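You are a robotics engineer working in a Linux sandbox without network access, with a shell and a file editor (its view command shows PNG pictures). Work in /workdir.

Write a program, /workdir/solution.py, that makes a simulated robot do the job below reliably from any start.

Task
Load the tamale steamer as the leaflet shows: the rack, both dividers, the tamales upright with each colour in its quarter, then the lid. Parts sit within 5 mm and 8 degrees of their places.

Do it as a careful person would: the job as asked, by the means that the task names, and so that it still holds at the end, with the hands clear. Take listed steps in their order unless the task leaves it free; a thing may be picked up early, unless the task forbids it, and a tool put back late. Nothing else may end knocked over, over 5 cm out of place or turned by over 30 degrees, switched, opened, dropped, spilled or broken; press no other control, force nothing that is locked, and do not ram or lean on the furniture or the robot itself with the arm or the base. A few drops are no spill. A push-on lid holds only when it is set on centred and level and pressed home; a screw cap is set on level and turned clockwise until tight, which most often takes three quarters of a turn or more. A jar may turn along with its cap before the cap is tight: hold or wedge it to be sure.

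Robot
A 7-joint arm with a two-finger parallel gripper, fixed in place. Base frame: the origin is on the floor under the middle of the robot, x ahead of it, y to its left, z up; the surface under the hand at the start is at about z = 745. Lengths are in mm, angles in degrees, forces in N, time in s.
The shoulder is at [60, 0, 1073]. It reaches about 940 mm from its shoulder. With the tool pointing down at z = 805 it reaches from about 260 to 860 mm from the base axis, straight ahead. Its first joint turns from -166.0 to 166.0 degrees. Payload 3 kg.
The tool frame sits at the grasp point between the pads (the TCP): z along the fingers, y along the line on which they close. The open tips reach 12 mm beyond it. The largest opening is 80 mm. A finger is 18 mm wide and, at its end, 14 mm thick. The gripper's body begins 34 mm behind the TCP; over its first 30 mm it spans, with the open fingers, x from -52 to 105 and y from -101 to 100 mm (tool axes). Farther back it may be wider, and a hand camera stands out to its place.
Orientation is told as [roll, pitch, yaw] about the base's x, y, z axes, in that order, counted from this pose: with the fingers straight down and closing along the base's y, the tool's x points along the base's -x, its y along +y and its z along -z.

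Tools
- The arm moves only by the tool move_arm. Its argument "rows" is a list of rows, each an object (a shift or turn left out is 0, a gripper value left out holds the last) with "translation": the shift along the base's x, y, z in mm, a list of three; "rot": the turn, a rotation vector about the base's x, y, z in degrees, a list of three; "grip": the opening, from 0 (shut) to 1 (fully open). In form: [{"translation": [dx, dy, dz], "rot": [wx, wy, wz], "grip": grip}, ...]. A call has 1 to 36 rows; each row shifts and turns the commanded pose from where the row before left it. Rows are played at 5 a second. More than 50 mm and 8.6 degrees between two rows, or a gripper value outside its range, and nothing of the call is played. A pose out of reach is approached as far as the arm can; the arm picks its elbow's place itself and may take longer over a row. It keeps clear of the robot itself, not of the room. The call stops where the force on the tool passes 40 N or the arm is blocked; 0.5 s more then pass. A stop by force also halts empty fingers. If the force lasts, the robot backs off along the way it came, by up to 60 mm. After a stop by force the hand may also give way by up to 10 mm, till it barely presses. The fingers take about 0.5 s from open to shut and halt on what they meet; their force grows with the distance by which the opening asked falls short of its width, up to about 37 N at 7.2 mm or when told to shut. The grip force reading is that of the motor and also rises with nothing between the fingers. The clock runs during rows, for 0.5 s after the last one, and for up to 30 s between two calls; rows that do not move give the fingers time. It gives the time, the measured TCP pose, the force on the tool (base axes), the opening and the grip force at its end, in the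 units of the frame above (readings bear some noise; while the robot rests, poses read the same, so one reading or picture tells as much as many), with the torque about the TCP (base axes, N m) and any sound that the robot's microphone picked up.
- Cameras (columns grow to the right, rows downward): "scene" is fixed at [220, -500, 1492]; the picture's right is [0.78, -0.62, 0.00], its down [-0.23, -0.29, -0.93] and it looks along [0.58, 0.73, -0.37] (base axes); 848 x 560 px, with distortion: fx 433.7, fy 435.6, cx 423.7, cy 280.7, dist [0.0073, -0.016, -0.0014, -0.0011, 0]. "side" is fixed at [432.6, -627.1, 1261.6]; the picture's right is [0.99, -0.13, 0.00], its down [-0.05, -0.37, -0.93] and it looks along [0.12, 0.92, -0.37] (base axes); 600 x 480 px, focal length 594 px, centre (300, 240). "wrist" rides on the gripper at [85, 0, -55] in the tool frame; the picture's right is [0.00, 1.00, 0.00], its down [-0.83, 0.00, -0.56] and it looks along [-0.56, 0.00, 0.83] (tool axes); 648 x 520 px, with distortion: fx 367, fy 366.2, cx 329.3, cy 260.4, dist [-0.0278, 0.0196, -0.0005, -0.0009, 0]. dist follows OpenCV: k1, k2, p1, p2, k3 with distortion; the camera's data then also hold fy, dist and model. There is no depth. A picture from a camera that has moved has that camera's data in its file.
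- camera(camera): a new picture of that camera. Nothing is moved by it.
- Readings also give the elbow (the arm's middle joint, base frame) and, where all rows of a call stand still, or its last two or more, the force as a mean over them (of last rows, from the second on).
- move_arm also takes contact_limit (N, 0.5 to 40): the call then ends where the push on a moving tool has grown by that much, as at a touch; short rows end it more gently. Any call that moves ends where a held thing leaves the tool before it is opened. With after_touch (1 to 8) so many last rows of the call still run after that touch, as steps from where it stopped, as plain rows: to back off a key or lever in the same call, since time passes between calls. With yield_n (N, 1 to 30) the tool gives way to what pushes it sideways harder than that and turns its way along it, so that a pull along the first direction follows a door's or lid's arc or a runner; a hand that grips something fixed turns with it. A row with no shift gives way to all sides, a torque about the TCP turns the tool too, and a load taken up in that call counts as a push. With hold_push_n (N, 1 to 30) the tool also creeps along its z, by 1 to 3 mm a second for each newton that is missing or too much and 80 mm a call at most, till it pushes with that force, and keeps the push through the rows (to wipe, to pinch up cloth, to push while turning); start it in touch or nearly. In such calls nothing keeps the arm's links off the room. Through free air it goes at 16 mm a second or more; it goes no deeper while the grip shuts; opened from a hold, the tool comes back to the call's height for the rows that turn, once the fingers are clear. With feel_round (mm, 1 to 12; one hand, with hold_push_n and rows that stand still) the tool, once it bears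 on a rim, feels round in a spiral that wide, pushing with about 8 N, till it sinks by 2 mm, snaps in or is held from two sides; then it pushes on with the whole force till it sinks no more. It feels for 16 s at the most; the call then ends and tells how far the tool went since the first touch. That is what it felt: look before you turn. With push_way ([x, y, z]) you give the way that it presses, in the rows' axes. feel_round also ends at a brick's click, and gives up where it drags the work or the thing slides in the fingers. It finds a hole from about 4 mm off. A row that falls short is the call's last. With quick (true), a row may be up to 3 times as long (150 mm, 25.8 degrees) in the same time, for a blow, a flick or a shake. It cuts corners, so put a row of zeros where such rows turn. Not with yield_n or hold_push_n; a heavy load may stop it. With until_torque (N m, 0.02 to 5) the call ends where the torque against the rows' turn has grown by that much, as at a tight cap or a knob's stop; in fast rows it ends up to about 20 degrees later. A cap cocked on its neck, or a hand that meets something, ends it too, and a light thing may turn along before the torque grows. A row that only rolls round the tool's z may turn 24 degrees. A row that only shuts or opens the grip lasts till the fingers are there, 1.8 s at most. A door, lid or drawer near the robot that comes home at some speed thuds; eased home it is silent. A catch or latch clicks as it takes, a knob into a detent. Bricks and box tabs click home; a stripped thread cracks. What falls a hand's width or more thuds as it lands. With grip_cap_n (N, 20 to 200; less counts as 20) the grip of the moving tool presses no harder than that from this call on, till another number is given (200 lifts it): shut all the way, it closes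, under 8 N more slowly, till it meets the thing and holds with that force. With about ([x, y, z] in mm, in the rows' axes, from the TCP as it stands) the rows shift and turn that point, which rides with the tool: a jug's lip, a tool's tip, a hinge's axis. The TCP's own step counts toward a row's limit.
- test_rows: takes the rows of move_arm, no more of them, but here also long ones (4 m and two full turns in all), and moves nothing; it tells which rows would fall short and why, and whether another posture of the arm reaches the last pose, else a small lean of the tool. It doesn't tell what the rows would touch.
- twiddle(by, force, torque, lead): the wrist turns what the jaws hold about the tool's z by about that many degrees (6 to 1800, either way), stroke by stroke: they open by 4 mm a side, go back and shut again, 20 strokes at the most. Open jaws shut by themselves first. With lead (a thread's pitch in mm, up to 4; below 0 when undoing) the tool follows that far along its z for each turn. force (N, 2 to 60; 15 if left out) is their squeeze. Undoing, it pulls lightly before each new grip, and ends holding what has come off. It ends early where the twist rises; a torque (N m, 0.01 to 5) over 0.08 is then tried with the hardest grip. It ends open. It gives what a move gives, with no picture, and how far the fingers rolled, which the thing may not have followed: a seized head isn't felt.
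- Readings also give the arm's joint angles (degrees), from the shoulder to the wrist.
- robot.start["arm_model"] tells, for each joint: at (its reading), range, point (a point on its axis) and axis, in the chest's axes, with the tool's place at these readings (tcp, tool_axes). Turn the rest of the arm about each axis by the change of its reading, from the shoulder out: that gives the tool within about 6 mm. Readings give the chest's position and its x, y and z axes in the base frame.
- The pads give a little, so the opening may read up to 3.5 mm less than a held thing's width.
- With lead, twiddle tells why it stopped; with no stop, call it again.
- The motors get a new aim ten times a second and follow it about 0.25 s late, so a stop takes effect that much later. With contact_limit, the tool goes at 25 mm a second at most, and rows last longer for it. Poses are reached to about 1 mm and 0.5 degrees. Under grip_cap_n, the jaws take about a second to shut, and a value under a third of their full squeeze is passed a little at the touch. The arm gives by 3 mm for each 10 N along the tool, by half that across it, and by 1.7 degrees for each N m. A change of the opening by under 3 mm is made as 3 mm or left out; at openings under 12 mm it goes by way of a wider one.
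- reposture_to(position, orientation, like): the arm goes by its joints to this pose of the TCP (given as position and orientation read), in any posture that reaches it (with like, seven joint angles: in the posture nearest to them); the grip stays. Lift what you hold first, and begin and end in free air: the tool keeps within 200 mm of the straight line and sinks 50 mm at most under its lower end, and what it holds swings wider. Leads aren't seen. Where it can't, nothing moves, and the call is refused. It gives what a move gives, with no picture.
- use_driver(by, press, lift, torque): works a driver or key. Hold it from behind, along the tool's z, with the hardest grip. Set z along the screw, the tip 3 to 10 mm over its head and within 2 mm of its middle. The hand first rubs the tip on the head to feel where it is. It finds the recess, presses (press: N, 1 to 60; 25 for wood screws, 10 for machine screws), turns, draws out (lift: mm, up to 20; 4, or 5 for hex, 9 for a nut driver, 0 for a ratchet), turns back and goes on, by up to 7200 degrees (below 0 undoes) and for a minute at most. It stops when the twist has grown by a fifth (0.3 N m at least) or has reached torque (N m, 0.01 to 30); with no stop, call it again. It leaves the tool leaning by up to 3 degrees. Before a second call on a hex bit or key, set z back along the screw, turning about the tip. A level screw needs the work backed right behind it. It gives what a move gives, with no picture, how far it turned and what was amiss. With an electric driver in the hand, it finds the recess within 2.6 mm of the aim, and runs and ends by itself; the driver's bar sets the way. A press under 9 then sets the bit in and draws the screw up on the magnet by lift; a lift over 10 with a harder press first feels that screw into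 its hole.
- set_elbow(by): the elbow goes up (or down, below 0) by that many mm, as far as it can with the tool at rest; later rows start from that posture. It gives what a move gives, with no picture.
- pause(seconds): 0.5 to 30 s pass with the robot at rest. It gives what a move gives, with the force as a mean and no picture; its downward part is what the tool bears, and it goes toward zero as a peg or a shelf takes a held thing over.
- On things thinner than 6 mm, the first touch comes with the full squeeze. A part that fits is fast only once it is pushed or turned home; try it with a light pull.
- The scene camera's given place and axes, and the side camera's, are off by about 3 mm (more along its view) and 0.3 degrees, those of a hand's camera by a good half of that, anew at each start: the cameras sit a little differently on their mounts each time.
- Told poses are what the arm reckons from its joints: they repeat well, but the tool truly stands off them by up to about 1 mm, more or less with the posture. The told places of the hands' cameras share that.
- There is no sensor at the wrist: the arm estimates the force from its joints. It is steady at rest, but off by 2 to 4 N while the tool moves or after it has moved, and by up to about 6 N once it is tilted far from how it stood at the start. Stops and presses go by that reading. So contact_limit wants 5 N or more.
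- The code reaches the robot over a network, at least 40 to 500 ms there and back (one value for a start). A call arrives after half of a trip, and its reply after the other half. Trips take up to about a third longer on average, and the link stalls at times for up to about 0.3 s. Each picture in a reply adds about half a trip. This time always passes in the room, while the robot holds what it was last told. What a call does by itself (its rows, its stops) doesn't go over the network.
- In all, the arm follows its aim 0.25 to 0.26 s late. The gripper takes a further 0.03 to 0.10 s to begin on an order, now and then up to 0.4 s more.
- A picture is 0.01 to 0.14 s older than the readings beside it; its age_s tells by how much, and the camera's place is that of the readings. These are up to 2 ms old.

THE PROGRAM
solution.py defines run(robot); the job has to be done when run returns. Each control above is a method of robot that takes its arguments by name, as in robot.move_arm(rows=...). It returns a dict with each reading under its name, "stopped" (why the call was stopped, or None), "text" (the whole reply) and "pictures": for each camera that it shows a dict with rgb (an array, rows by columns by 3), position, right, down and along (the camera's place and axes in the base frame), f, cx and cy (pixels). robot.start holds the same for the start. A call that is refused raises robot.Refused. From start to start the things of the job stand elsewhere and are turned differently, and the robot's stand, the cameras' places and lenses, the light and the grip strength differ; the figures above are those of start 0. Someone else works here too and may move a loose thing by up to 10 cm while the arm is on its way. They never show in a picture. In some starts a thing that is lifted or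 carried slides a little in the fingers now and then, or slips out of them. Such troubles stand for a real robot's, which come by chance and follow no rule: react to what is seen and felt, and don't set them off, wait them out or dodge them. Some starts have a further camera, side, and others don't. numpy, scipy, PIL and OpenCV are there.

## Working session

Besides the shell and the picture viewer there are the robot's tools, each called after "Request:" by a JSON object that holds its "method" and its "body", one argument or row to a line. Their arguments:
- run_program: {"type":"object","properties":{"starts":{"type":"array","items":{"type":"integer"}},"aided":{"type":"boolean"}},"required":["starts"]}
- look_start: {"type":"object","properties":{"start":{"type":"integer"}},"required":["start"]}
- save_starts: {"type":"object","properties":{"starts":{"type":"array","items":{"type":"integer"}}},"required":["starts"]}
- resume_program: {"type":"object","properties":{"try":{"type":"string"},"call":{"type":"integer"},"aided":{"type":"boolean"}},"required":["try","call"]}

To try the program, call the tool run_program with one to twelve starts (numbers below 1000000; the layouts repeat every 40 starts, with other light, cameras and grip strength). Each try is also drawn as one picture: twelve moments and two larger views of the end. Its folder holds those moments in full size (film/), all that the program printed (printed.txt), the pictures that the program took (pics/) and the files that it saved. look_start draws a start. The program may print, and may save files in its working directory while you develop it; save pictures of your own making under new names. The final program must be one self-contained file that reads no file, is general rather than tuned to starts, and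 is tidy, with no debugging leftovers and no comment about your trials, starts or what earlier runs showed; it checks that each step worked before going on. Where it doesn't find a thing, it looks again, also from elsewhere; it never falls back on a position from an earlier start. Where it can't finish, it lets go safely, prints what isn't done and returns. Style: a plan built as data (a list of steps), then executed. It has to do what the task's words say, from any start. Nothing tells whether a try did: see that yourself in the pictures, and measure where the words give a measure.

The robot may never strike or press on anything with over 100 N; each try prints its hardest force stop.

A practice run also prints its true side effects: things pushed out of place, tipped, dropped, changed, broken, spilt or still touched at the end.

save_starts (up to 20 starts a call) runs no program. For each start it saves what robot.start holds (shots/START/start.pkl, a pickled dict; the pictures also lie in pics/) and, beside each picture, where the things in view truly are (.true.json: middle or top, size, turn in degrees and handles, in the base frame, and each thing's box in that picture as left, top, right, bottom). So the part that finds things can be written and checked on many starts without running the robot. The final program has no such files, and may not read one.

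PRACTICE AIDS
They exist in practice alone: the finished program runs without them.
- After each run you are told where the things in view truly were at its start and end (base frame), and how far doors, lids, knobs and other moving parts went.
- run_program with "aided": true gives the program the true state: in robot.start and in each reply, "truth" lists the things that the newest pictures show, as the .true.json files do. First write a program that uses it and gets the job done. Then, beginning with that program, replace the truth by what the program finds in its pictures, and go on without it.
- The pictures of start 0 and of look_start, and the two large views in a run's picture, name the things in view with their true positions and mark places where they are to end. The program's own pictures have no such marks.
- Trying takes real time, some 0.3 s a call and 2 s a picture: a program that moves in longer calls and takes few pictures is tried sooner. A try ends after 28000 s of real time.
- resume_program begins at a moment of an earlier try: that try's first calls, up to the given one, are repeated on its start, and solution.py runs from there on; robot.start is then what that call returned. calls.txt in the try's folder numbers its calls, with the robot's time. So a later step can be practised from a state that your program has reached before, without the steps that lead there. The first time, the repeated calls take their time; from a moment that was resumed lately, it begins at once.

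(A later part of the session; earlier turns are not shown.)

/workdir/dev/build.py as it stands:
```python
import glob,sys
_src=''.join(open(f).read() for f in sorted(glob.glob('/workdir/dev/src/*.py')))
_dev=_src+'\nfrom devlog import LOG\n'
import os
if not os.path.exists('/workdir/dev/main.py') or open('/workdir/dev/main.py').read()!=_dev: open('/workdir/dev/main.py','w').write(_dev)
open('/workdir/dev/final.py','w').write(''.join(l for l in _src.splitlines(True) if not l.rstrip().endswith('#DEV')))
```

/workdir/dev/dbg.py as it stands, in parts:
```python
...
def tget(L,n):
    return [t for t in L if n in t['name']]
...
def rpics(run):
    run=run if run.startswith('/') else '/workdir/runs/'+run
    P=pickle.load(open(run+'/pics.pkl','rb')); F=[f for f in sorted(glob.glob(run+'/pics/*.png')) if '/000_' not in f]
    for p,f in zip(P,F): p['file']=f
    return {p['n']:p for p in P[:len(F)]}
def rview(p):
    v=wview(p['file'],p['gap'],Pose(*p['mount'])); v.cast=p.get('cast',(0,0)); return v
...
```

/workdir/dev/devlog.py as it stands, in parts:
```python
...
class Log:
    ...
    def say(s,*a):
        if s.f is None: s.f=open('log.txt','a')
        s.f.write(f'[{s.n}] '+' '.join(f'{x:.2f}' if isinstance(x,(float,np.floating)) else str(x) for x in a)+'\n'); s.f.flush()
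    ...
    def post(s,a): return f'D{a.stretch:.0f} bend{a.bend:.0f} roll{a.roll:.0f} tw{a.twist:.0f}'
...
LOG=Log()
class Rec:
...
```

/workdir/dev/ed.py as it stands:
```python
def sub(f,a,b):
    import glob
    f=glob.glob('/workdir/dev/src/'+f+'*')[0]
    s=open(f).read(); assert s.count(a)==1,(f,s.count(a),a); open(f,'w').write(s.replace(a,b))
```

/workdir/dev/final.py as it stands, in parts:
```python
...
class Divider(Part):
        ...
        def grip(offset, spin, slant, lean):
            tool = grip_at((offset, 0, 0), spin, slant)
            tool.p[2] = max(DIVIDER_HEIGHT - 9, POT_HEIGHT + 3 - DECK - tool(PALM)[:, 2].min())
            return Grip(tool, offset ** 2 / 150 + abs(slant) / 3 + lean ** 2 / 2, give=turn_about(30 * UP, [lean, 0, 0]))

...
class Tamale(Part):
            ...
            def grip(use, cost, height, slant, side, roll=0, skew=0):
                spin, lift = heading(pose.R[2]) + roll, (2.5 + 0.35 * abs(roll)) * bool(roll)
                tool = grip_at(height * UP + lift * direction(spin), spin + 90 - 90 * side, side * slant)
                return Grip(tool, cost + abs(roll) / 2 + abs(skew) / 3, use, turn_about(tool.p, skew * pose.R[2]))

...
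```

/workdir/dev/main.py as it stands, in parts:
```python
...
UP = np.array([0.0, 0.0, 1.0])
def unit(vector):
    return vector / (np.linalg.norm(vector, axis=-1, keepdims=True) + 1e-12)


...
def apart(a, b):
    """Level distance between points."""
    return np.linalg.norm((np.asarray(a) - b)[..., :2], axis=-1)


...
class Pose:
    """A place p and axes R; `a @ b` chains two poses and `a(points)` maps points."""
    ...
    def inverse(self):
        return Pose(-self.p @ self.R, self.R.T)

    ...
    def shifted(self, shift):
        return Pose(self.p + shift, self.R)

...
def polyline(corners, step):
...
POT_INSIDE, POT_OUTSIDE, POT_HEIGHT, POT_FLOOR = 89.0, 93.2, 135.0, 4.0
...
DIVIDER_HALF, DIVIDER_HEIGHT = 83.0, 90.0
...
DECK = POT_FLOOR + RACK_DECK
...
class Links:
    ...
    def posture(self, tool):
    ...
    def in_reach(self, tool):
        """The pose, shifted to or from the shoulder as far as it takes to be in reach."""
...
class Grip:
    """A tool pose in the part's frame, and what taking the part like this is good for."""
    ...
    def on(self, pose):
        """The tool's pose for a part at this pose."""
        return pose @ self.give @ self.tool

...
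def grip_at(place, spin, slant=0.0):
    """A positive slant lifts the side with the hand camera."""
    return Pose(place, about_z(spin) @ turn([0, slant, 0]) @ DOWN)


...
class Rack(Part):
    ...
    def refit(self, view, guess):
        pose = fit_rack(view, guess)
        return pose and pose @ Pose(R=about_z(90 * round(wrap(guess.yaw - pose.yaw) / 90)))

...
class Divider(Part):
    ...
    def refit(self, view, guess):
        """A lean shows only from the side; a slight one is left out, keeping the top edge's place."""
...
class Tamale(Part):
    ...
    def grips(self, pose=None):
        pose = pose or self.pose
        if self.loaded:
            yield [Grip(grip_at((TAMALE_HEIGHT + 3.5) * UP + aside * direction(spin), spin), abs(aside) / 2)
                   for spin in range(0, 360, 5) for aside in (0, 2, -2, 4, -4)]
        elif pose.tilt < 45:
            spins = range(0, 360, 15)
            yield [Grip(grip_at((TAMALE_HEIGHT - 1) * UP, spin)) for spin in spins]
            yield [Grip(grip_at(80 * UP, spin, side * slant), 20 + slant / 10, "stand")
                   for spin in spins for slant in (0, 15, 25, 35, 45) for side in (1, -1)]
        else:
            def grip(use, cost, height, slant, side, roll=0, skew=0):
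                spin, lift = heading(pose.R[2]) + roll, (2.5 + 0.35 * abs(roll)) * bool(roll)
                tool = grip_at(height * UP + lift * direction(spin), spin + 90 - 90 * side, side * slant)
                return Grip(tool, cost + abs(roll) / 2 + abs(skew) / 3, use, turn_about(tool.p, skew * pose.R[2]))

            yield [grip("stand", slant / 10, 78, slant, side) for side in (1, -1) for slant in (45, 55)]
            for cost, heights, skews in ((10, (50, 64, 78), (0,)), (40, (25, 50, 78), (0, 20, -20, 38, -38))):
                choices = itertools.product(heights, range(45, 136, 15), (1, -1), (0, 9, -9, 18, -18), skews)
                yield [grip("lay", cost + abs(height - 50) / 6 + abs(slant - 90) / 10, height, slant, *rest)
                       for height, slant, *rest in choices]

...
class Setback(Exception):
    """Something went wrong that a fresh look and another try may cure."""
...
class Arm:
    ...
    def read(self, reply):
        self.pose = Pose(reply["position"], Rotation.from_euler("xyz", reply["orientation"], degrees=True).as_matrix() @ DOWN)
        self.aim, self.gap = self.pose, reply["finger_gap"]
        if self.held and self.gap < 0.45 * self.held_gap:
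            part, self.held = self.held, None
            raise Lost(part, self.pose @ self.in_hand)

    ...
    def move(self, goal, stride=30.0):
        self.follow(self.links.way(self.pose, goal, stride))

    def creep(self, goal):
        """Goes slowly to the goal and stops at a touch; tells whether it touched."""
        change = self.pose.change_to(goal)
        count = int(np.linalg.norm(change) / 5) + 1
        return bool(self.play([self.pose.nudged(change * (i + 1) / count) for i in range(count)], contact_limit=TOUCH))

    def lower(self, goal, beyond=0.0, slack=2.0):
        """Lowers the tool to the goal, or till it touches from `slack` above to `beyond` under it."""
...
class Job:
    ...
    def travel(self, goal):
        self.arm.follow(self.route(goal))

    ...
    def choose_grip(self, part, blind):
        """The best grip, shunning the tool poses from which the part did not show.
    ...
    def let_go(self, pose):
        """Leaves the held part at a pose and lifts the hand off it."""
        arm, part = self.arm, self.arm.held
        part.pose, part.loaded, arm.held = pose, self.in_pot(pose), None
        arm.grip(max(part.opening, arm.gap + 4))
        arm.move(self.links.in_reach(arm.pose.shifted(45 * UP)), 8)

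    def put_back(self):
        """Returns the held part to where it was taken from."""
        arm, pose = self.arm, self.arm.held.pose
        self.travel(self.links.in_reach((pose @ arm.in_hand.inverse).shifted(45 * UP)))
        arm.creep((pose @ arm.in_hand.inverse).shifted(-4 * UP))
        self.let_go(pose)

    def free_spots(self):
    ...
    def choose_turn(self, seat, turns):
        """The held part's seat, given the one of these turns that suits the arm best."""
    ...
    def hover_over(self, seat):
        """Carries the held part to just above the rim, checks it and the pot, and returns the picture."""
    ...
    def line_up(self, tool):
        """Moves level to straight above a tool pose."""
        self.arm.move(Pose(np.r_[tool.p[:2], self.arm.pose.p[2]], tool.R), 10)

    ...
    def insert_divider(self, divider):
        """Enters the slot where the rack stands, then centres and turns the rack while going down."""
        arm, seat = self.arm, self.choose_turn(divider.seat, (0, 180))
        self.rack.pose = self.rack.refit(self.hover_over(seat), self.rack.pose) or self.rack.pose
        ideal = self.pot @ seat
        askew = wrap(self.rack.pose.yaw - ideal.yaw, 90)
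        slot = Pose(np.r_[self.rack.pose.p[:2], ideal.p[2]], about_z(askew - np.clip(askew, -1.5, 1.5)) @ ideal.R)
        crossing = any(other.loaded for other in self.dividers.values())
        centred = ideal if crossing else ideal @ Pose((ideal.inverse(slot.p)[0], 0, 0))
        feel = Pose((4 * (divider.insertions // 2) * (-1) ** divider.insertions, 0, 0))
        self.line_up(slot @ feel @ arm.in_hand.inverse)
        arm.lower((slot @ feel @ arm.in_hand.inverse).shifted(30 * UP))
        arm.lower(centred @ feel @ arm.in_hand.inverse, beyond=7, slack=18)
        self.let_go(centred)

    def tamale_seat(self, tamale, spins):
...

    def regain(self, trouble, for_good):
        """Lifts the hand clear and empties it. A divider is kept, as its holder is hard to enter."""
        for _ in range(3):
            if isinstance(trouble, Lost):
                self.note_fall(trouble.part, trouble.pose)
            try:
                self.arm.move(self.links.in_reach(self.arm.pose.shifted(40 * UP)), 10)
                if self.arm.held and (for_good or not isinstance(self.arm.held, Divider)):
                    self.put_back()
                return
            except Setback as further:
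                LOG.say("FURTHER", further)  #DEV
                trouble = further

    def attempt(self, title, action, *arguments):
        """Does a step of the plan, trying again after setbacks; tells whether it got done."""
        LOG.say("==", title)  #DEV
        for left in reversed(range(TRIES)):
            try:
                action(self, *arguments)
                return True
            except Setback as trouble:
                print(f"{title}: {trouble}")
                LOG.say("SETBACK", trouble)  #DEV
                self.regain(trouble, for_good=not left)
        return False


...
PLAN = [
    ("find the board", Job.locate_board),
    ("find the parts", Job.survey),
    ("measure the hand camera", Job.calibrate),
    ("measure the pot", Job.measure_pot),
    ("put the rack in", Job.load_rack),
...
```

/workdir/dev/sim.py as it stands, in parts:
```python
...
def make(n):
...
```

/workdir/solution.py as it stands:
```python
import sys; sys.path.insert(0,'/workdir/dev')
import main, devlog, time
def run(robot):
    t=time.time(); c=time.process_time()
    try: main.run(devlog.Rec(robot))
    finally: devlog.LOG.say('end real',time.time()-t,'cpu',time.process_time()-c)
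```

View /workdir/dev/m1.png

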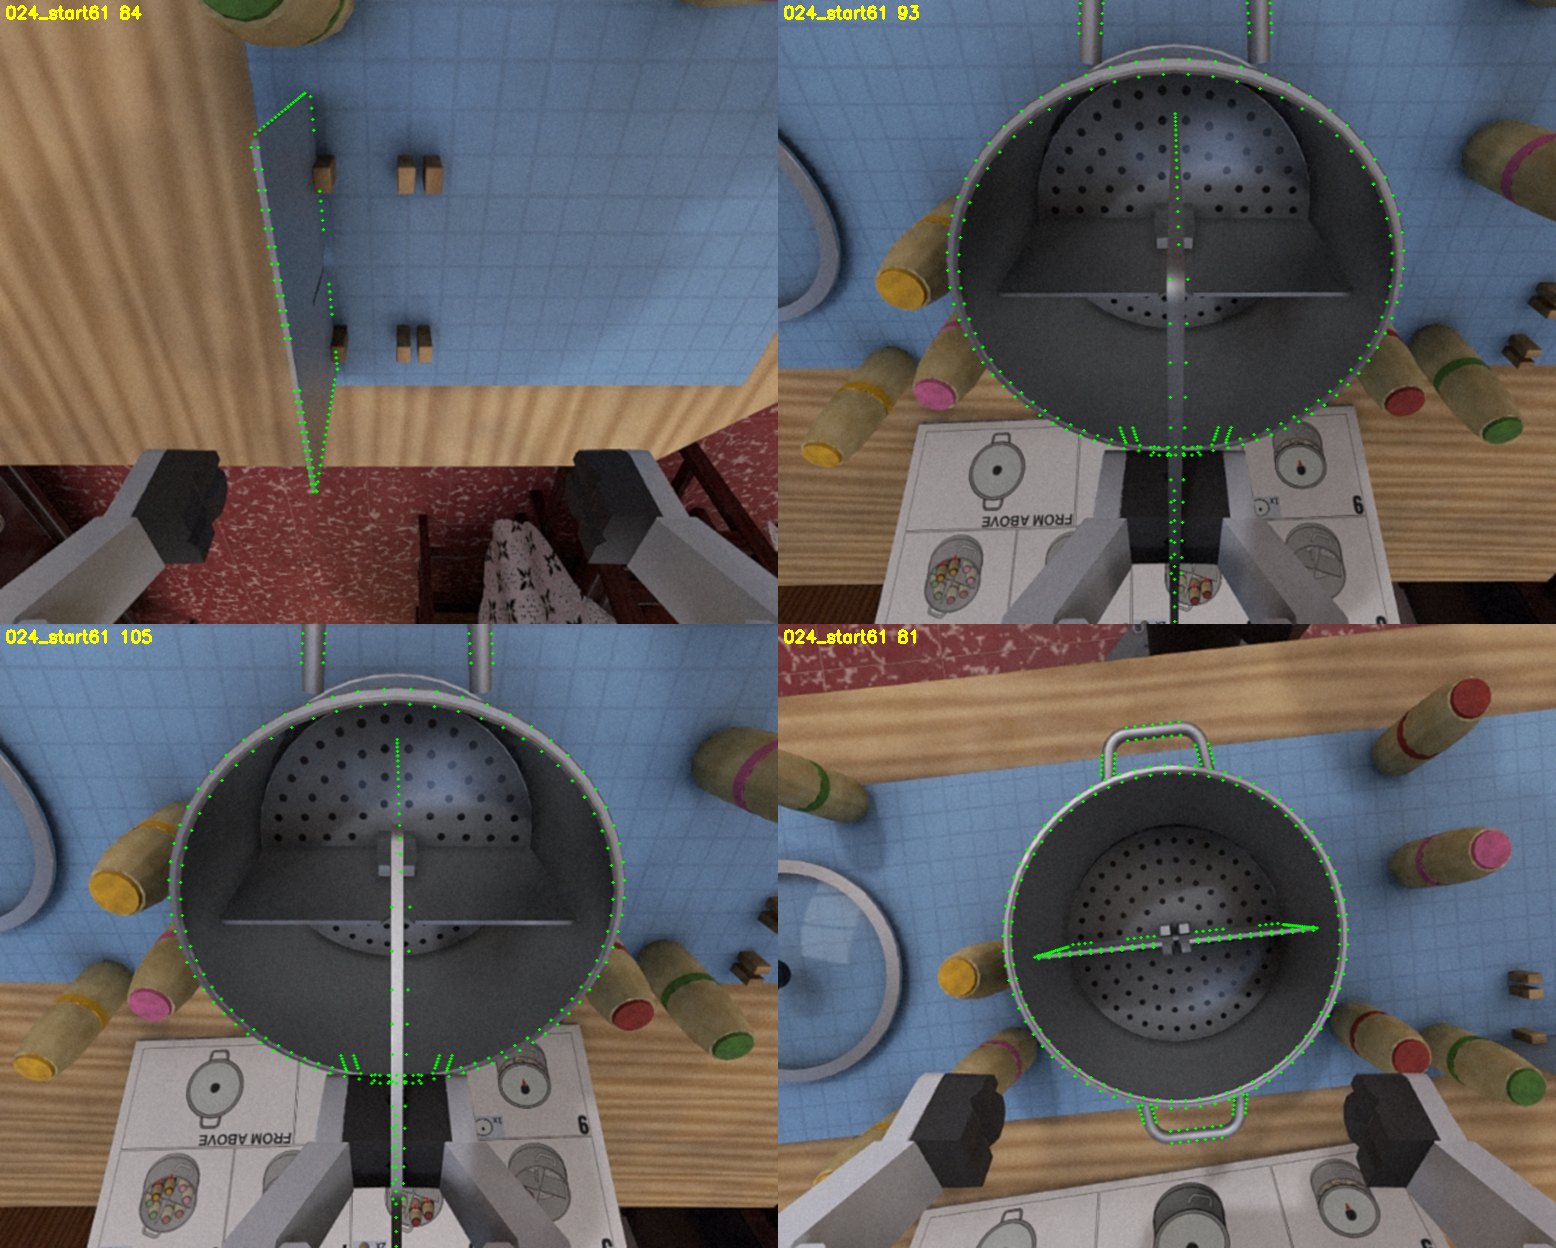

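```bash
cd /workdir/dev; python3 - <<'E'
from ed import sub
sub('60','''        """Enters the slot where the rack stands, then centres and turns the rack while going down."""
''','''        """Enters the pot in its middle and the slot where the rack stands, then centres and turns the rack.

        Further tries feel for the slot a little to either side."""
''')
sub('60','''        crossing = any(other.loaded for other in self.dividers.values())
        centred = ideal if crossing else ideal @ Pose((ideal.inverse(slot.p)[0], 0, 0))
        feel = Pose((4 * (divider.insertions // 2) * (-1) ** divider.insertions, 0, 0))
        self.line_up(slot @ feel @ arm.in_hand.inverse)
        arm.lower((slot @ feel @ arm.in_hand.inverse).shifted(30 * UP))
        arm.lower(centred @ feel @ arm.in_hand.inverse, beyond=7, slack=18)
        self.let_go(centred)
''','''        slot = slot @ Pose((0, (-1.5, 0, 1.5)[divider.insertions % 3], 0))
        lengthwise = ideal.inverse(slot.p)[0]
        entry = slot @ Pose((-lengthwise, 0, 0))
        crossing = any(other.loaded for other in self.dividers.values())
        centred = ideal if crossing else ideal @ Pose((lengthwise, 0, 0))
        self.line_up(entry @ arm.in_hand.inverse)
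        for pose, height in ((entry, POT_HEIGHT - DECK - 5), (slot, DIVIDER_HEIGHT - 3), (slot, 30)):
            arm.lower(pose.shifted(height * UP) @ arm.in_hand.inverse)
        arm.lower(centred @ arm.in_hand.inverse, beyond=7, slack=18)
        self.let_go(centred)
''')
sub('60','''        """Returns the held part to where it was taken from."""
        arm, pose = self.arm, self.arm.held.pose
        self.travel(self.links.in_reach((pose @ arm.in_hand.inverse).shifted(45 * UP)))
        arm.creep((pose @ arm.in_hand.inverse).shifted(-4 * UP))
        self.let_go(pose)
''','''        """Returns the held part to where it was taken from, feeling sideways for the gap if that is a holder."""
        arm, pose = self.arm, self.arm.held.pose
        goal = pose @ arm.in_hand.inverse
        self.travel(self.links.in_reach(goal.shifted(45 * UP)))
        for aside in (0, 1.5, -1.5, 3, -3, 0):
            tool = goal @ Pose((0, aside, 0))
            arm.move(self.links.in_reach(tool.shifted(45 * UP)), 10)
            arm.creep(tool.shifted(-4 * UP))
            if arm.pose.p[2] < goal.p[2] + 12:
                break
        self.let_go(pose)
''')
sub('60','''    def regain(self, trouble, for_good):
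        """Lifts the hand clear and empties it. A divider is kept, as its holder is hard to enter."""
''','''    def regain(self, trouble, tries_left):
        """Lifts the hand clear and empties it. A divider is kept for a second try, as its holder is narrow."""
''')
sub('60','''                if self.arm.held and (for_good or not isinstance(self.arm.held, Divider)):''','''                if self.arm.held and not (isinstance(self.arm.held, Divider) and tries_left % 2):''')
sub('60','self.regain(trouble, for_good=not left)','self.regain(trouble, left)')
sub('45','''            yield [Grip(grip_at(80 * UP, spin, side * slant), 20 + slant / 10, "stand")
                   for spin in spins for slant in (0, 15, 25, 35, 45) for side in (1, -1)]
''','''            for height, short, cost, slants in ((80, 0, 20, (0, 15, 25, 35, 45)), (91, 4, 30, (35, 45, 55))):
                yield [Grip(grip_at(height * UP, spin, side * slant) @ Pose(-short * UP), cost + slant / 10, "stand")
                       for spin in spins for slant in slants for side in (1, -1)]
''')
E
cat > far2.py <<'E'
from sim import *
job=make(10); t=max(job.tamales,key=lambda t:apart(t.pose.p,job.links.shoulder)); p0=t.pose
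for p in job.parts:
    if p is not t and p is not job.lid: p.pose=job.pot; p.loaded=True
for d in (-20,-10,-5,0,3,6,9,12):
    t.pose=p0.shifted(d*unit((p0.p-job.links.shoulder)*(1,1,0)))
    try: g=job.choose_grip(t,[]); print(d,g.tool.p,180-g.tool.tilt,devlog.LOG.post(job.links.posture(g.on(t.pose))))
    except Setback as e: print(d,e)
E
python3 far2.py
cat > divvar.py <<'E'
from dbg import *
import main
D=[]
for run in sorted(sum([glob.glob(f'/workdir/runs/{p}_*') for p in ('022','023','024')],[])):
    P=rpics(run); seen=set(); ref=[]
    for p in P.values():
        for f in p.get('fits',[]):
            if f['pose'] is None or not p['truth']: continue
            if f['tag']=='hover' and 'divider' in f['name'] and f['name'] not in seen:
                seen.add(f['name']); t=tget(p['truth'],f['name'])
                if t: D.append((rview(p),Pose(*f['guess']),np.array(t[0]['centre']),Pose(*p['tool']).R))
def mk(ends,a=DIVIDER_HALF,top=DIVIDER_HEIGHT):
    def shape(eye):
        sg=np.sign(eye[1])
        return [polyline([(s * 10, y, top), (s * a, y, top)], 6) for s in (1, -1) for y in (1, -1)] + [
        polyline([(s * a, y, 5), (s * a, y, top)], 5) for s in (1, -1) for y in ends(s,sg,eye)] + [
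        polyline([(s * near, sg, 0), (s * far, sg, 0)], 5) for s in (1, -1) for near, far in ((14, 40), (64, a)) if abs(eye[1]) > 15]
    return shape
for name,sh in (('now',mk(lambda s,sg,e:[0])),('near',mk(lambda s,sg,e:[sg])),('sil',mk(lambda s,sg,e:[-sg if s*e[0]>83 else sg]))):
    main.divider_shape=sh; E=[]
    for v,g,c,R in D:
        p=Divider('d',(0,0,0),()).refit(v,g); E.append((p((0,0,45))-c)@R)
    E=np.array(E); print(name,len(E),E.mean(0),E.std(0),np.abs(E).max(0))
E
python3 divvar.py
```

```text
-20 [ 0.  0. 80.] 34.99999999999997 D703 bend22 roll2 tw7
-10 [ 0.  0. 80.] 45.0 D707 bend19 roll14 tw47
-5 [ 0.  0. 80.] 45.0 D711 bend21 roll11 tw44
0 [ 2.45  1.41 93.83] 45.0 D706 bend12 roll4 tw10
3 [ 2.45  1.41 93.83] 45.0 D709 bend13 roll3 tw10
6 [ 2.45  1.41 93.83] 45.0 D712 bend14 roll3 tw9
9 the yellow tamale cannot be reached
12 the yellow tamale cannot be reached
now 71 [-0.84  0.17  0.03] [1.32 1.08 0.14] [3.44 2.86 0.74]
near 71 [-0.06  0.03  0.01] [1.34 1.08 0.08] [3.35 2.97 0.51]
sil 71 [-1.27 -0.02  0.05] [1.35 1.08 0.2 ] [3.76 3.05 1.09]
```

```bash
cd /workdir/dev; python3 - <<'E'
from ed import sub
sub('30','''    a, top = DIVIDER_HALF, DIVIDER_HEIGHT
    return [polyline([(s * 10, y, top), (s * a, y, top)], 6) for s in (1, -1) for y in (1, -1)] + [
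        polyline([(s * a, 0, 5), (s * a, 0, top)], 5) for s in (1, -1)] + [
        polyline([(s * near, np.sign(eye[1]), 0), (s * far, np.sign(eye[1]), 0)], 5)
        for s in (1, -1) for near, far in ((14, 40), (64, a)) if abs(eye[1]) > 15]
''','''    a, top, face = DIVIDER_HALF, DIVIDER_HEIGHT, np.sign(eye[1])
    edges = [((10, y, top), (a, y, top)) for y in (1, -1)] + [((a, face, 5), (a, face, top))]
    if abs(eye[1]) > 15:
        edges += [((near, face, 0), (far, face, 0)) for near, far in ((14, 40), (64, a))]
    return [polyline(np.multiply(ends, (side, 1, 1)), 5.5) for ends in edges for side in (1, -1)]
''')
E
sed -i 's/^for name,sh in .*/for name,sh in (("new",main.divider_shape),):/' divvar.py; python3 divvar.py; python3 build.py; grep -n "^\[9[3-4]\]" ../runs/024_start61/log.txt | cut -c1-80; sed -n 90,97p ../runs/024_start61/calls.txt | cut -c1-120
```

```text
new 71 [-0.06  0.03  0.01] [1.34 1.08 0.08] [3.34 2.94 0.5 ]
103:[93] held upper divider [431.  301.3 956.4] yaw -135.3 tilt 0.1 | true [-0. 
104:[93] pot [430.1 301.5 821.5] yaw -45.1 tilt 0.0 | true [2.1 0.5 0.5] dyaw -0
105:[94]   mv [417.9 288.8 991.8] err [ 0.1 -0.3 -0.6] 0.22 F [-1.6  0.5  2. ] g
90 212.3 s move_arm
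91 212.5 s test_rows
92 219.3 s move_arm
93 219.5 s camera
94 221.2 s move_arm
95 225.7 s move_arm
96 226.9 s move_arm
97 228.5 s move_arm
```

```bash
cd /workdir/dev; cat > wrapper.py <<'E'
import sys,os; sys.path.insert(0,'/workdir/dev')
import main, devlog, time
if os.path.exists('/workdir/dev/hook.py'): exec(open('/workdir/dev/hook.py').read())
def run(robot):
    t=time.time(); c=time.process_time()
    try: main.run(devlog.Rec(robot))
    finally: devlog.LOG.say('end real',time.time()-t,'cpu',time.process_time()-c)
E
cp wrapper.py ../solution.py
cat > hook.py <<'E'
import random
_ins=main.Job.insert_divider; _n={}
def ins(self,d):
    k=_n[d.name]=_n.get(d.name,0)+1
    if 'lower' in d.name and k<=2:
        self.hover_over(self.choose_turn(d.seat,(0,180))); d.insertions-=1; raise main.Setback('forced')
    if 'upper' in d.name and k==1:
        s=8*(1 if int(self.robot.start['position'][0])%2 else -1); devlog.LOG.say('FORCED SHIFT',s)
        self.arm.in_hand=self.arm.in_hand@main.Pose((s,0,0))
    _ins(self,d)
main.Job.insert_divider=ins
main.PLAN[:]=main.PLAN[:7]
E
python3 build.py
```

```text
(no output)
```

Request:
{"method": "run_program", "body": {
  "starts": [61,50,65,66,67,42],
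  "aided": true
}}

```text
start 61: the program ran to its end; ended at 371 s after 171 calls; force stops 0; side effects: none; picture: runs/025_start61/film.png
truly, at the start (base frame, mm): small tamale pot middle [428.0, 301.0, 821.0], turned -45.0 degrees; steamer rack middle [136.0, 526.0, 790.0], turned -144.0 degrees; lower divider middle [244.0, 590.0, 799.0], turned -45.0 degrees; upper divider middle [279.0, 626.0, 799.0], turned -45.0 degrees; frozen green tamale middle [362.0, 536.0, 804.0], turned 135.0 degrees; frozen green tamale middle [515.0, 20.0, 804.0], turned -134.0 degrees; frozen red tamale middle [201.0, 349.0, 804.0], turned 2.0 degrees; frozen red tamale middle [394.0, 466.0, 804.0], turned -124.0 degrees; frozen pink tamale middle [590.0, 258.0, 804.0], turned 164.0 degrees; frozen pink tamale middle [262.0, 419.0, 804.0], turned 47.0 degrees; frozen yellow tamale middle [534.0, 210.0, 804.0], turned -164.0 degrees; frozen yellow tamale middle [697.0, 231.0, 804.0], turned 66.0 degrees; glass steamer lid middle [658.0, 71.0, 777.0], turned -45.0 degrees; blue board middle [428.0, 301.0, 760.0], turned -45.0 degrees; steamer leaflet middle [672.0, 495.0, 878.0], turned -42.0 degrees
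truly, at the end (base frame, mm): small tamale pot middle [428.0, 301.0, 821.0], turned -45.0 degrees; steamer rack middle [429.0, 303.0, 794.0], turned -135.0 degrees; lower divider middle [429.0, 303.0, 827.0], turned -45.0 degrees; upper divider middle [429.0, 303.0, 827.0], turned -135.0 degrees; frozen green tamale middle [362.0, 536.0, 804.0], turned 135.0 degrees; frozen green tamale middle [515.0, 20.0, 804.0], turned -134.0 degrees; frozen red tamale middle [201.0, 349.0, 804.0], turned 2.0 degrees; frozen red tamale middle [394.0, 466.0, 804.0], turned -124.0 degrees; frozen pink tamale middle [590.0, 258.0, 804.0], turned 164.0 degrees; frozen pink tamale middle [262.0, 419.0, 804.0], turned 47.0 degrees; frozen yellow tamale middle [534.0, 210.0, 804.0], turned -164.0 degrees; frozen yellow tamale middle [697.0, 231.0, 804.0], turned 66.0 degrees; glass steamer lid middle [658.0, 71.0, 777.0], turned -45.0 degrees; blue board middle [428.0, 301.0, 760.0], turned -45.0 degrees; steamer leaflet middle [672.0, 495.0, 878.0], turned -42.0 degrees
put the lower divider in: forced
put the lower divider in: forced
put the upper divider in: something is in the way, 4 mm above the goal
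put the upper divider in: something is in the way, 3 mm above the goal
The steamer is loaded.

start 50: the program ran to its end; ended at 391 s after 191 calls; force stops 0; side effects: none; picture: runs/025_start50/film.png
truly, at the start (base frame, mm): small tamale pot middle [605.0, 407.0, 821.0], turned -45.0 degrees; steamer rack middle [281.0, 545.0, 786.0], turned -118.0 degrees; lower divider middle [421.0, 697.0, 799.0], turned -45.0 degrees; upper divider middle [456.0, 732.0, 799.0], turned -45.0 degrees; frozen green tamale middle [503.0, 574.0, 804.0], turned -3.0 degrees; frozen green tamale middle [624.0, 241.0, 804.0], turned 41.0 degrees; frozen red tamale middle [398.0, 347.0, 795.0], turned 129.0 degrees; frozen red tamale middle [439.0, 606.0, 804.0], turned -13.0 degrees; frozen pink tamale middle [747.0, 315.0, 804.0], turned -45.0 degrees; frozen pink tamale middle [449.0, 507.0, 804.0], turned 55.0 degrees; frozen yellow tamale middle [660.0, 192.0, 804.0], turned -65.0 degrees; frozen yellow tamale middle [910.0, 305.0, 804.0], turned 173.0 degrees; glass steamer lid middle [817.0, 137.0, 777.0], turned -129.0 degrees
truly, at the end (base frame, mm): small tamale pot middle [605.0, 407.0, 821.0], turned -45.0 degrees; steamer rack middle [604.0, 409.0, 794.0], turned -135.0 degrees; lower divider middle [605.0, 409.0, 827.0], turned -45.0 degrees; upper divider middle [605.0, 409.0, 827.0], turned -135.0 degrees; frozen green tamale middle [503.0, 574.0, 804.0], turned -3.0 degrees; frozen green tamale middle [624.0, 241.0, 804.0], turned 41.0 degrees; frozen red tamale middle [398.0, 347.0, 795.0], turned 129.0 degrees; frozen red tamale middle [439.0, 606.0, 804.0], turned -13.0 degrees; frozen pink tamale middle [747.0, 315.0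, 804.0], turned -45.0 degrees; frozen pink tamale middle [449.0, 507.0, 804.0], turned 55.0 degrees; frozen yellow tamale middle [660.0, 192.0, 804.0], turned -65.0 degrees; frozen yellow tamale middle [910.0, 305.0, 804.0], turned 173.0 degrees; glass steamer lid middle [817.0, 137.0, 777.0], turned -129.0 degrees; blue board middle [605.0, 407.0, 760.0], turned -45.0 degrees; steamer leaflet middle [797.0, 645.0, 878.0], turned -37.0 degrees
put the lower divider in: forced
put the lower divider in: forced
put the upper divider in: something is in the way, 4 mm above the goal
put the upper divider in: something is in the way, 4 mm above the goal
The steamer is loaded.

start 65: the program ran to its end; ended at 627 s after 286 calls; force stops 0; side effects: none; picture: runs/025_start65/film.png
truly, at the start (base frame, mm): small tamale pot middle [565.0, -90.0, 821.0], turned -90.0 degrees; steamer rack middle [413.0, 247.0, 786.0], turned -120.0 degrees; lower divider middle [640.0, 245.0, 799.0], turned -90.0 degrees; upper divider middle [690.0, 245.0, 799.0], turned -90.0 degrees; frozen green tamale middle [681.0, 46.0, 804.0], turned -94.0 degrees; frozen green tamale middle [424.0, -346.0, 804.0], turned 50.0 degrees; frozen red tamale middle [417.0, 87.0, 804.0], turned 179.0 degrees; frozen red tamale middle [690.0, 110.0, 804.0], turned -142.0 degrees; frozen pink tamale middle [601.0, -255.0, 804.0], turned -90.0 degrees; frozen pink tamale middle [528.0, 91.0, 804.0], turned 163.0 degrees; frozen yellow tamale middle [427.0, -254.0, 804.0], turned -145.0 degrees; frozen yellow tamale middle [532.0, -250.0, 804.0], turned -147.0 degrees; glass steamer lid middle [586.0, -436.0, 777.0], turned -175.0 degrees
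truly, at the end (base frame, mm): small tamale pot middle [571.0, -89.0, 821.0], turned -90.0 degrees; steamer rack middle [568.0, -88.0, 794.0], turned -90.0 degrees; lower divider middle [567.0, -87.0, 827.0], turned -90.0 degrees; upper divider middle [697.0, 352.0, 809.0], turned -90.0 degrees; frozen green tamale middle [681.0, 46.0, 804.0], turned -94.0 degrees; frozen green tamale middle [424.0, -346.0, 804.0], turned 50.0 degrees; frozen red tamale middle [417.0, 87.0, 804.0], turned 179.0 degrees; frozen red tamale middle [690.0, 110.0, 804.0], turned -141.0 degrees; frozen pink tamale middle [601.0, -255.0, 804.0], turned -90.0 degrees; frozen pink tamale middle [528.0, 91.0, 804.0], turned 163.0 degrees; frozen yellow tamale middle [427.0, -254.0, 804.0], turned -144.0 degrees; frozen yellow tamale middle [532.0, -250.0, 804.0], turned -147.0 degrees; glass steamer lid middle [586.0, -436.0, 777.0], turned -175.0 degrees
put the lower divider in: forced
put the lower divider in: forced
put the upper divider in: something is in the way, 19 mm above the goal
put the upper divider in: something is in the way, 25 mm above the goal
put the upper divider in: something is in the way, 11 mm above the goal
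put the upper divider in: something is in the way, 18 mm above the goal
put the upper divider in: the fingers missed the upper divider
put the upper divider in: the upper divider was not found in its place
Not done: put the upper divider in

start 66: the program ran to its end; ended at 524 s after 247 calls; force stops 0; side effects: none; picture: runs/025_start66/film.png
truly, at the start (base frame, mm): small tamale pot middle [421.0, 381.0, 821.0], turned -34.0 degrees; steamer rack middle [95.0, 540.0, 790.0], turned -171.0 degrees; lower divider middle [244.0, 661.0, 799.0], turned -45.0 degrees; upper divider middle [279.0, 696.0, 799.0], turned -45.0 degrees; frozen green tamale middle [322.0, 534.0, 804.0], turned -159.0 degrees; frozen green tamale middle [453.0, 196.0, 804.0], turned 89.0 degrees; frozen red tamale middle [215.0, 305.0, 795.0], turned 89.0 degrees; frozen red tamale middle [408.0, 747.0, 795.0], turned -78.0 degrees; frozen pink tamale middle [585.0, 282.0, 804.0], turned 148.0 degrees; frozen pink tamale middle [286.0, 462.0, 804.0], turned -45.0 degrees; frozen yellow tamale middle [516.0, 75.0, 804.0], turned 161.0 degrees; frozen yellow tamale middle [621.0, 331.0, 804.0], turned -45.0 degrees; glass steamer lid middle [683.0, 160.0, 777.0], turned 144.0 degrees
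truly, at the end (base frame, mm): small tamale pot middle [434.0, 408.0, 821.0], turned -39.0 degrees; steamer rack middle [431.0, 409.0, 794.0], turned 141.0 degrees; lower divider middle [431.0, 410.0, 827.0], turned -39.0 degrees; upper divider middle [173.0, 736.0, 766.0], turned -43.0 degrees; frozen green tamale middle [322.0, 534.0, 804.0], turned -159.0 degrees; frozen green tamale middle [453.0, 196.0, 804.0], turned 89.0 degrees; frozen red tamale middle [215.0, 305.0, 795.0], turned 89.0 degrees; frozen red tamale middle [408.0, 747.0, 795.0], turned -78.0 degrees; frozen pink tamale middle [585.0, 282.0, 804.0], turned 148.0 degrees; frozen pink tamale middle [286.0, 462.0, 804.0], turned -45.0 degrees; frozen yellow tamale middle [516.0, 75.0, 804.0], turned 161.0 degrees; frozen yellow tamale middle [621.0, 331.0, 804.0], turned -45.0 degrees; glass steamer lid middle [683.0, 160.0, 777.0], turned 144.0 degrees; sweets board middle [276.0, 601.0, 529.0], turned -45.0 degrees; blue board middle [428.0, 371.0, 760.0], turned -45.0 degrees
put the lower divider in: forced
put the lower divider in: forced
put the upper divider in: something is in the way, 20 mm above the goal
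put the upper divider in: something is in the way, 26 mm above the goal
put the upper divider in: something is in the way, 20 mm above the goal
put the upper divider in: something is in the way, 21 mm above the goal
put the upper divider in: something is in the way, 19 mm above the goal
put the upper divider in: something is in the way, 21 mm above the goal
Not done: put the upper divider in

start 67: the program ran to its end; ended at 377 s after 185 calls; force stops 0; side effects: none; picture: runs/025_start67/film.png
truly, at the start (base frame, mm): small tamale pot middle [534.0, 406.0, 821.0], turned -45.0 degrees; steamer rack middle [231.0, 580.0, 790.0], turned 86.0 degrees; lower divider middle [350.0, 696.0, 799.0], turned -45.0 degrees; upper divider middle [386.0, 732.0, 799.0], turned -45.0 degrees; frozen green tamale middle [493.0, 583.0, 804.0], turned 69.0 degrees; frozen green tamale middle [596.0, 238.0, 804.0], turned -132.0 degrees; frozen red tamale middle [320.0, 356.0, 795.0], turned 120.0 degrees; frozen red tamale middle [531.0, 759.0, 795.0], turned 126.0 degrees; frozen pink tamale middle [670.0, 324.0, 804.0], turned -8.0 degrees; frozen pink tamale middle [392.0, 498.0, 804.0], turned -45.0 degrees; frozen yellow tamale middle [821.0, 320.0, 804.0], turned 167.0 degrees; frozen yellow tamale middle [713.0, 390.0, 804.0], turned 167.0 degrees; glass steamer lid middle [704.0, 121.0, 777.0], turned -21.0 degrees; blue board middle [534.0, 406.0, 760.0], turned -45.0 degrees
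truly, at the end (base frame, mm): small tamale pot middle [534.0, 406.0, 821.0], turned -45.0 degrees; steamer rack middle [533.0, 405.0, 794.0], turned 45.0 degrees; lower divider middle [533.0, 406.0, 827.0], turned -45.0 degrees; upper divider middle [533.0, 406.0, 827.0], turned -135.0 degrees; frozen green tamale middle [493.0, 583.0, 804.0], turned 69.0 degrees; frozen green tamale middle [596.0, 238.0, 804.0], turned -132.0 degrees; frozen red tamale middle [320.0, 356.0, 795.0], turned 120.0 degrees; frozen red tamale middle [531.0, 759.0, 795.0], turned 126.0 degrees; frozen pink tamale middle [670.0, 324.0, 804.0], turned -8.0 degrees; frozen pink tamale middle [392.0, 498.0, 804.0], turned -45.0 degrees; frozen yellow tamale middle [821.0, 320.0, 804.0], turned 167.0 degrees; frozen yellow tamale middle [713.0, 390.0, 804.0], turned 167.0 degrees; glass steamer lid middle [704.0, 121.0, 777.0], turned -21.0 degrees; blue board middle [534.0, 406.0, 760.0], turned -45.0 degrees; steamer leaflet middle [799.0, 599.0, 878.0], turned -39.0 degrees
put the lower divider in: forced
put the lower divider in: forced
put the upper divider in: something is in the way, 4 mm above the goal
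put the upper divider in: something is in the way, 4 mm above the goal
The steamer is loaded.

start 42: the program ran to its end; ended at 441 s after 208 calls; force stops 9, the hardest at 59 N; side effects: steamer over is still touched; picture: runs/025_start42/film.png
truly, at the start (base frame, mm): small tamale pot middle [499.0, 442.0, 821.0], turned -45.0 degrees; steamer rack middle [188.0, 592.0, 790.0], turned 66.0 degrees; lower divider middle [315.0, 732.0, 799.0], turned -45.0 degrees; upper divider middle [350.0, 767.0, 799.0], turned -45.0 degrees; frozen green tamale middle [407.0, 584.0, 804.0], turned -45.0 degrees; frozen green tamale middle [682.0, 418.0, 804.0], turned -167.0 degrees; frozen red tamale middle [249.0, 438.0, 795.0], turned 30.0 degrees; frozen red tamale middle [453.0, 796.0, 795.0], turned 106.0 degrees; frozen pink tamale middle [641.0, 351.0, 804.0], turned -45.0 degrees; frozen pink tamale middle [356.0, 533.0, 804.0], turned -45.0 degrees; frozen yellow tamale middle [539.0, 249.0, 804.0], turned -45.0 degrees; frozen yellow tamale middle [728.0, 372.0, 804.0], turned -138.0 degrees; glass steamer lid middle [663.0, 168.0, 777.0], turned -147.0 degrees; blue board middle [499.0, 442.0, 760.0], turned -45.0 degrees
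truly, at the end (base frame, mm): small tamale pot middle [438.0, 638.0, 821.0], turned -11.0 degrees; steamer rack middle [436.0, 638.0, 794.0], turned 80.0 degrees; lower divider middle [435.0, 639.0, 827.0], turned -10.0 degrees; upper divider middle [380.0, 739.0, 914.0], turned -47.0 degrees; frozen green tamale middle [262.0, 701.0, 773.0], turned -112.0 degrees; frozen green tamale middle [682.0, 418.0, 804.0], turned -167.0 degrees; frozen red tamale middle [249.0, 438.0, 795.0], turned 30.0 degrees; frozen red tamale middle [453.0, 796.0, 795.0], turned 106.0 degrees; frozen pink tamale middle [641.0, 351.0, 804.0], turned -45.0 degrees; frozen pink tamale middle [350.0, 537.0, 804.0], turned -35.0 degrees; frozen yellow tamale middle [539.0, 249.0, 804.0], turned -45.0 degrees; frozen yellow tamale middle [728.0, 373.0, 804.0], turned -138.0 degrees; glass steamer lid middle [663.0, 168.0, 777.0], turned -147.0 degrees; blue board middle [499.0, 442.0, 760.0], turned -45.0 degrees; steamer leaflet middle [771.0, 653.0, 878.0], turned -28.0 degrees
put the lower divider in: forced
put the lower divider in: forced
put the upper divider in: something is in the way, 33 mm above the goal
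put the upper divider in: something is in the way, 51 mm above the goal
put the upper divider in: the pot is not in sight
put the upper divider in: the pot is not in sight
put the upper divider in: the pot is not in sight
put the upper divider in: the pot is not in sight
Not done: put the upper divider in
```

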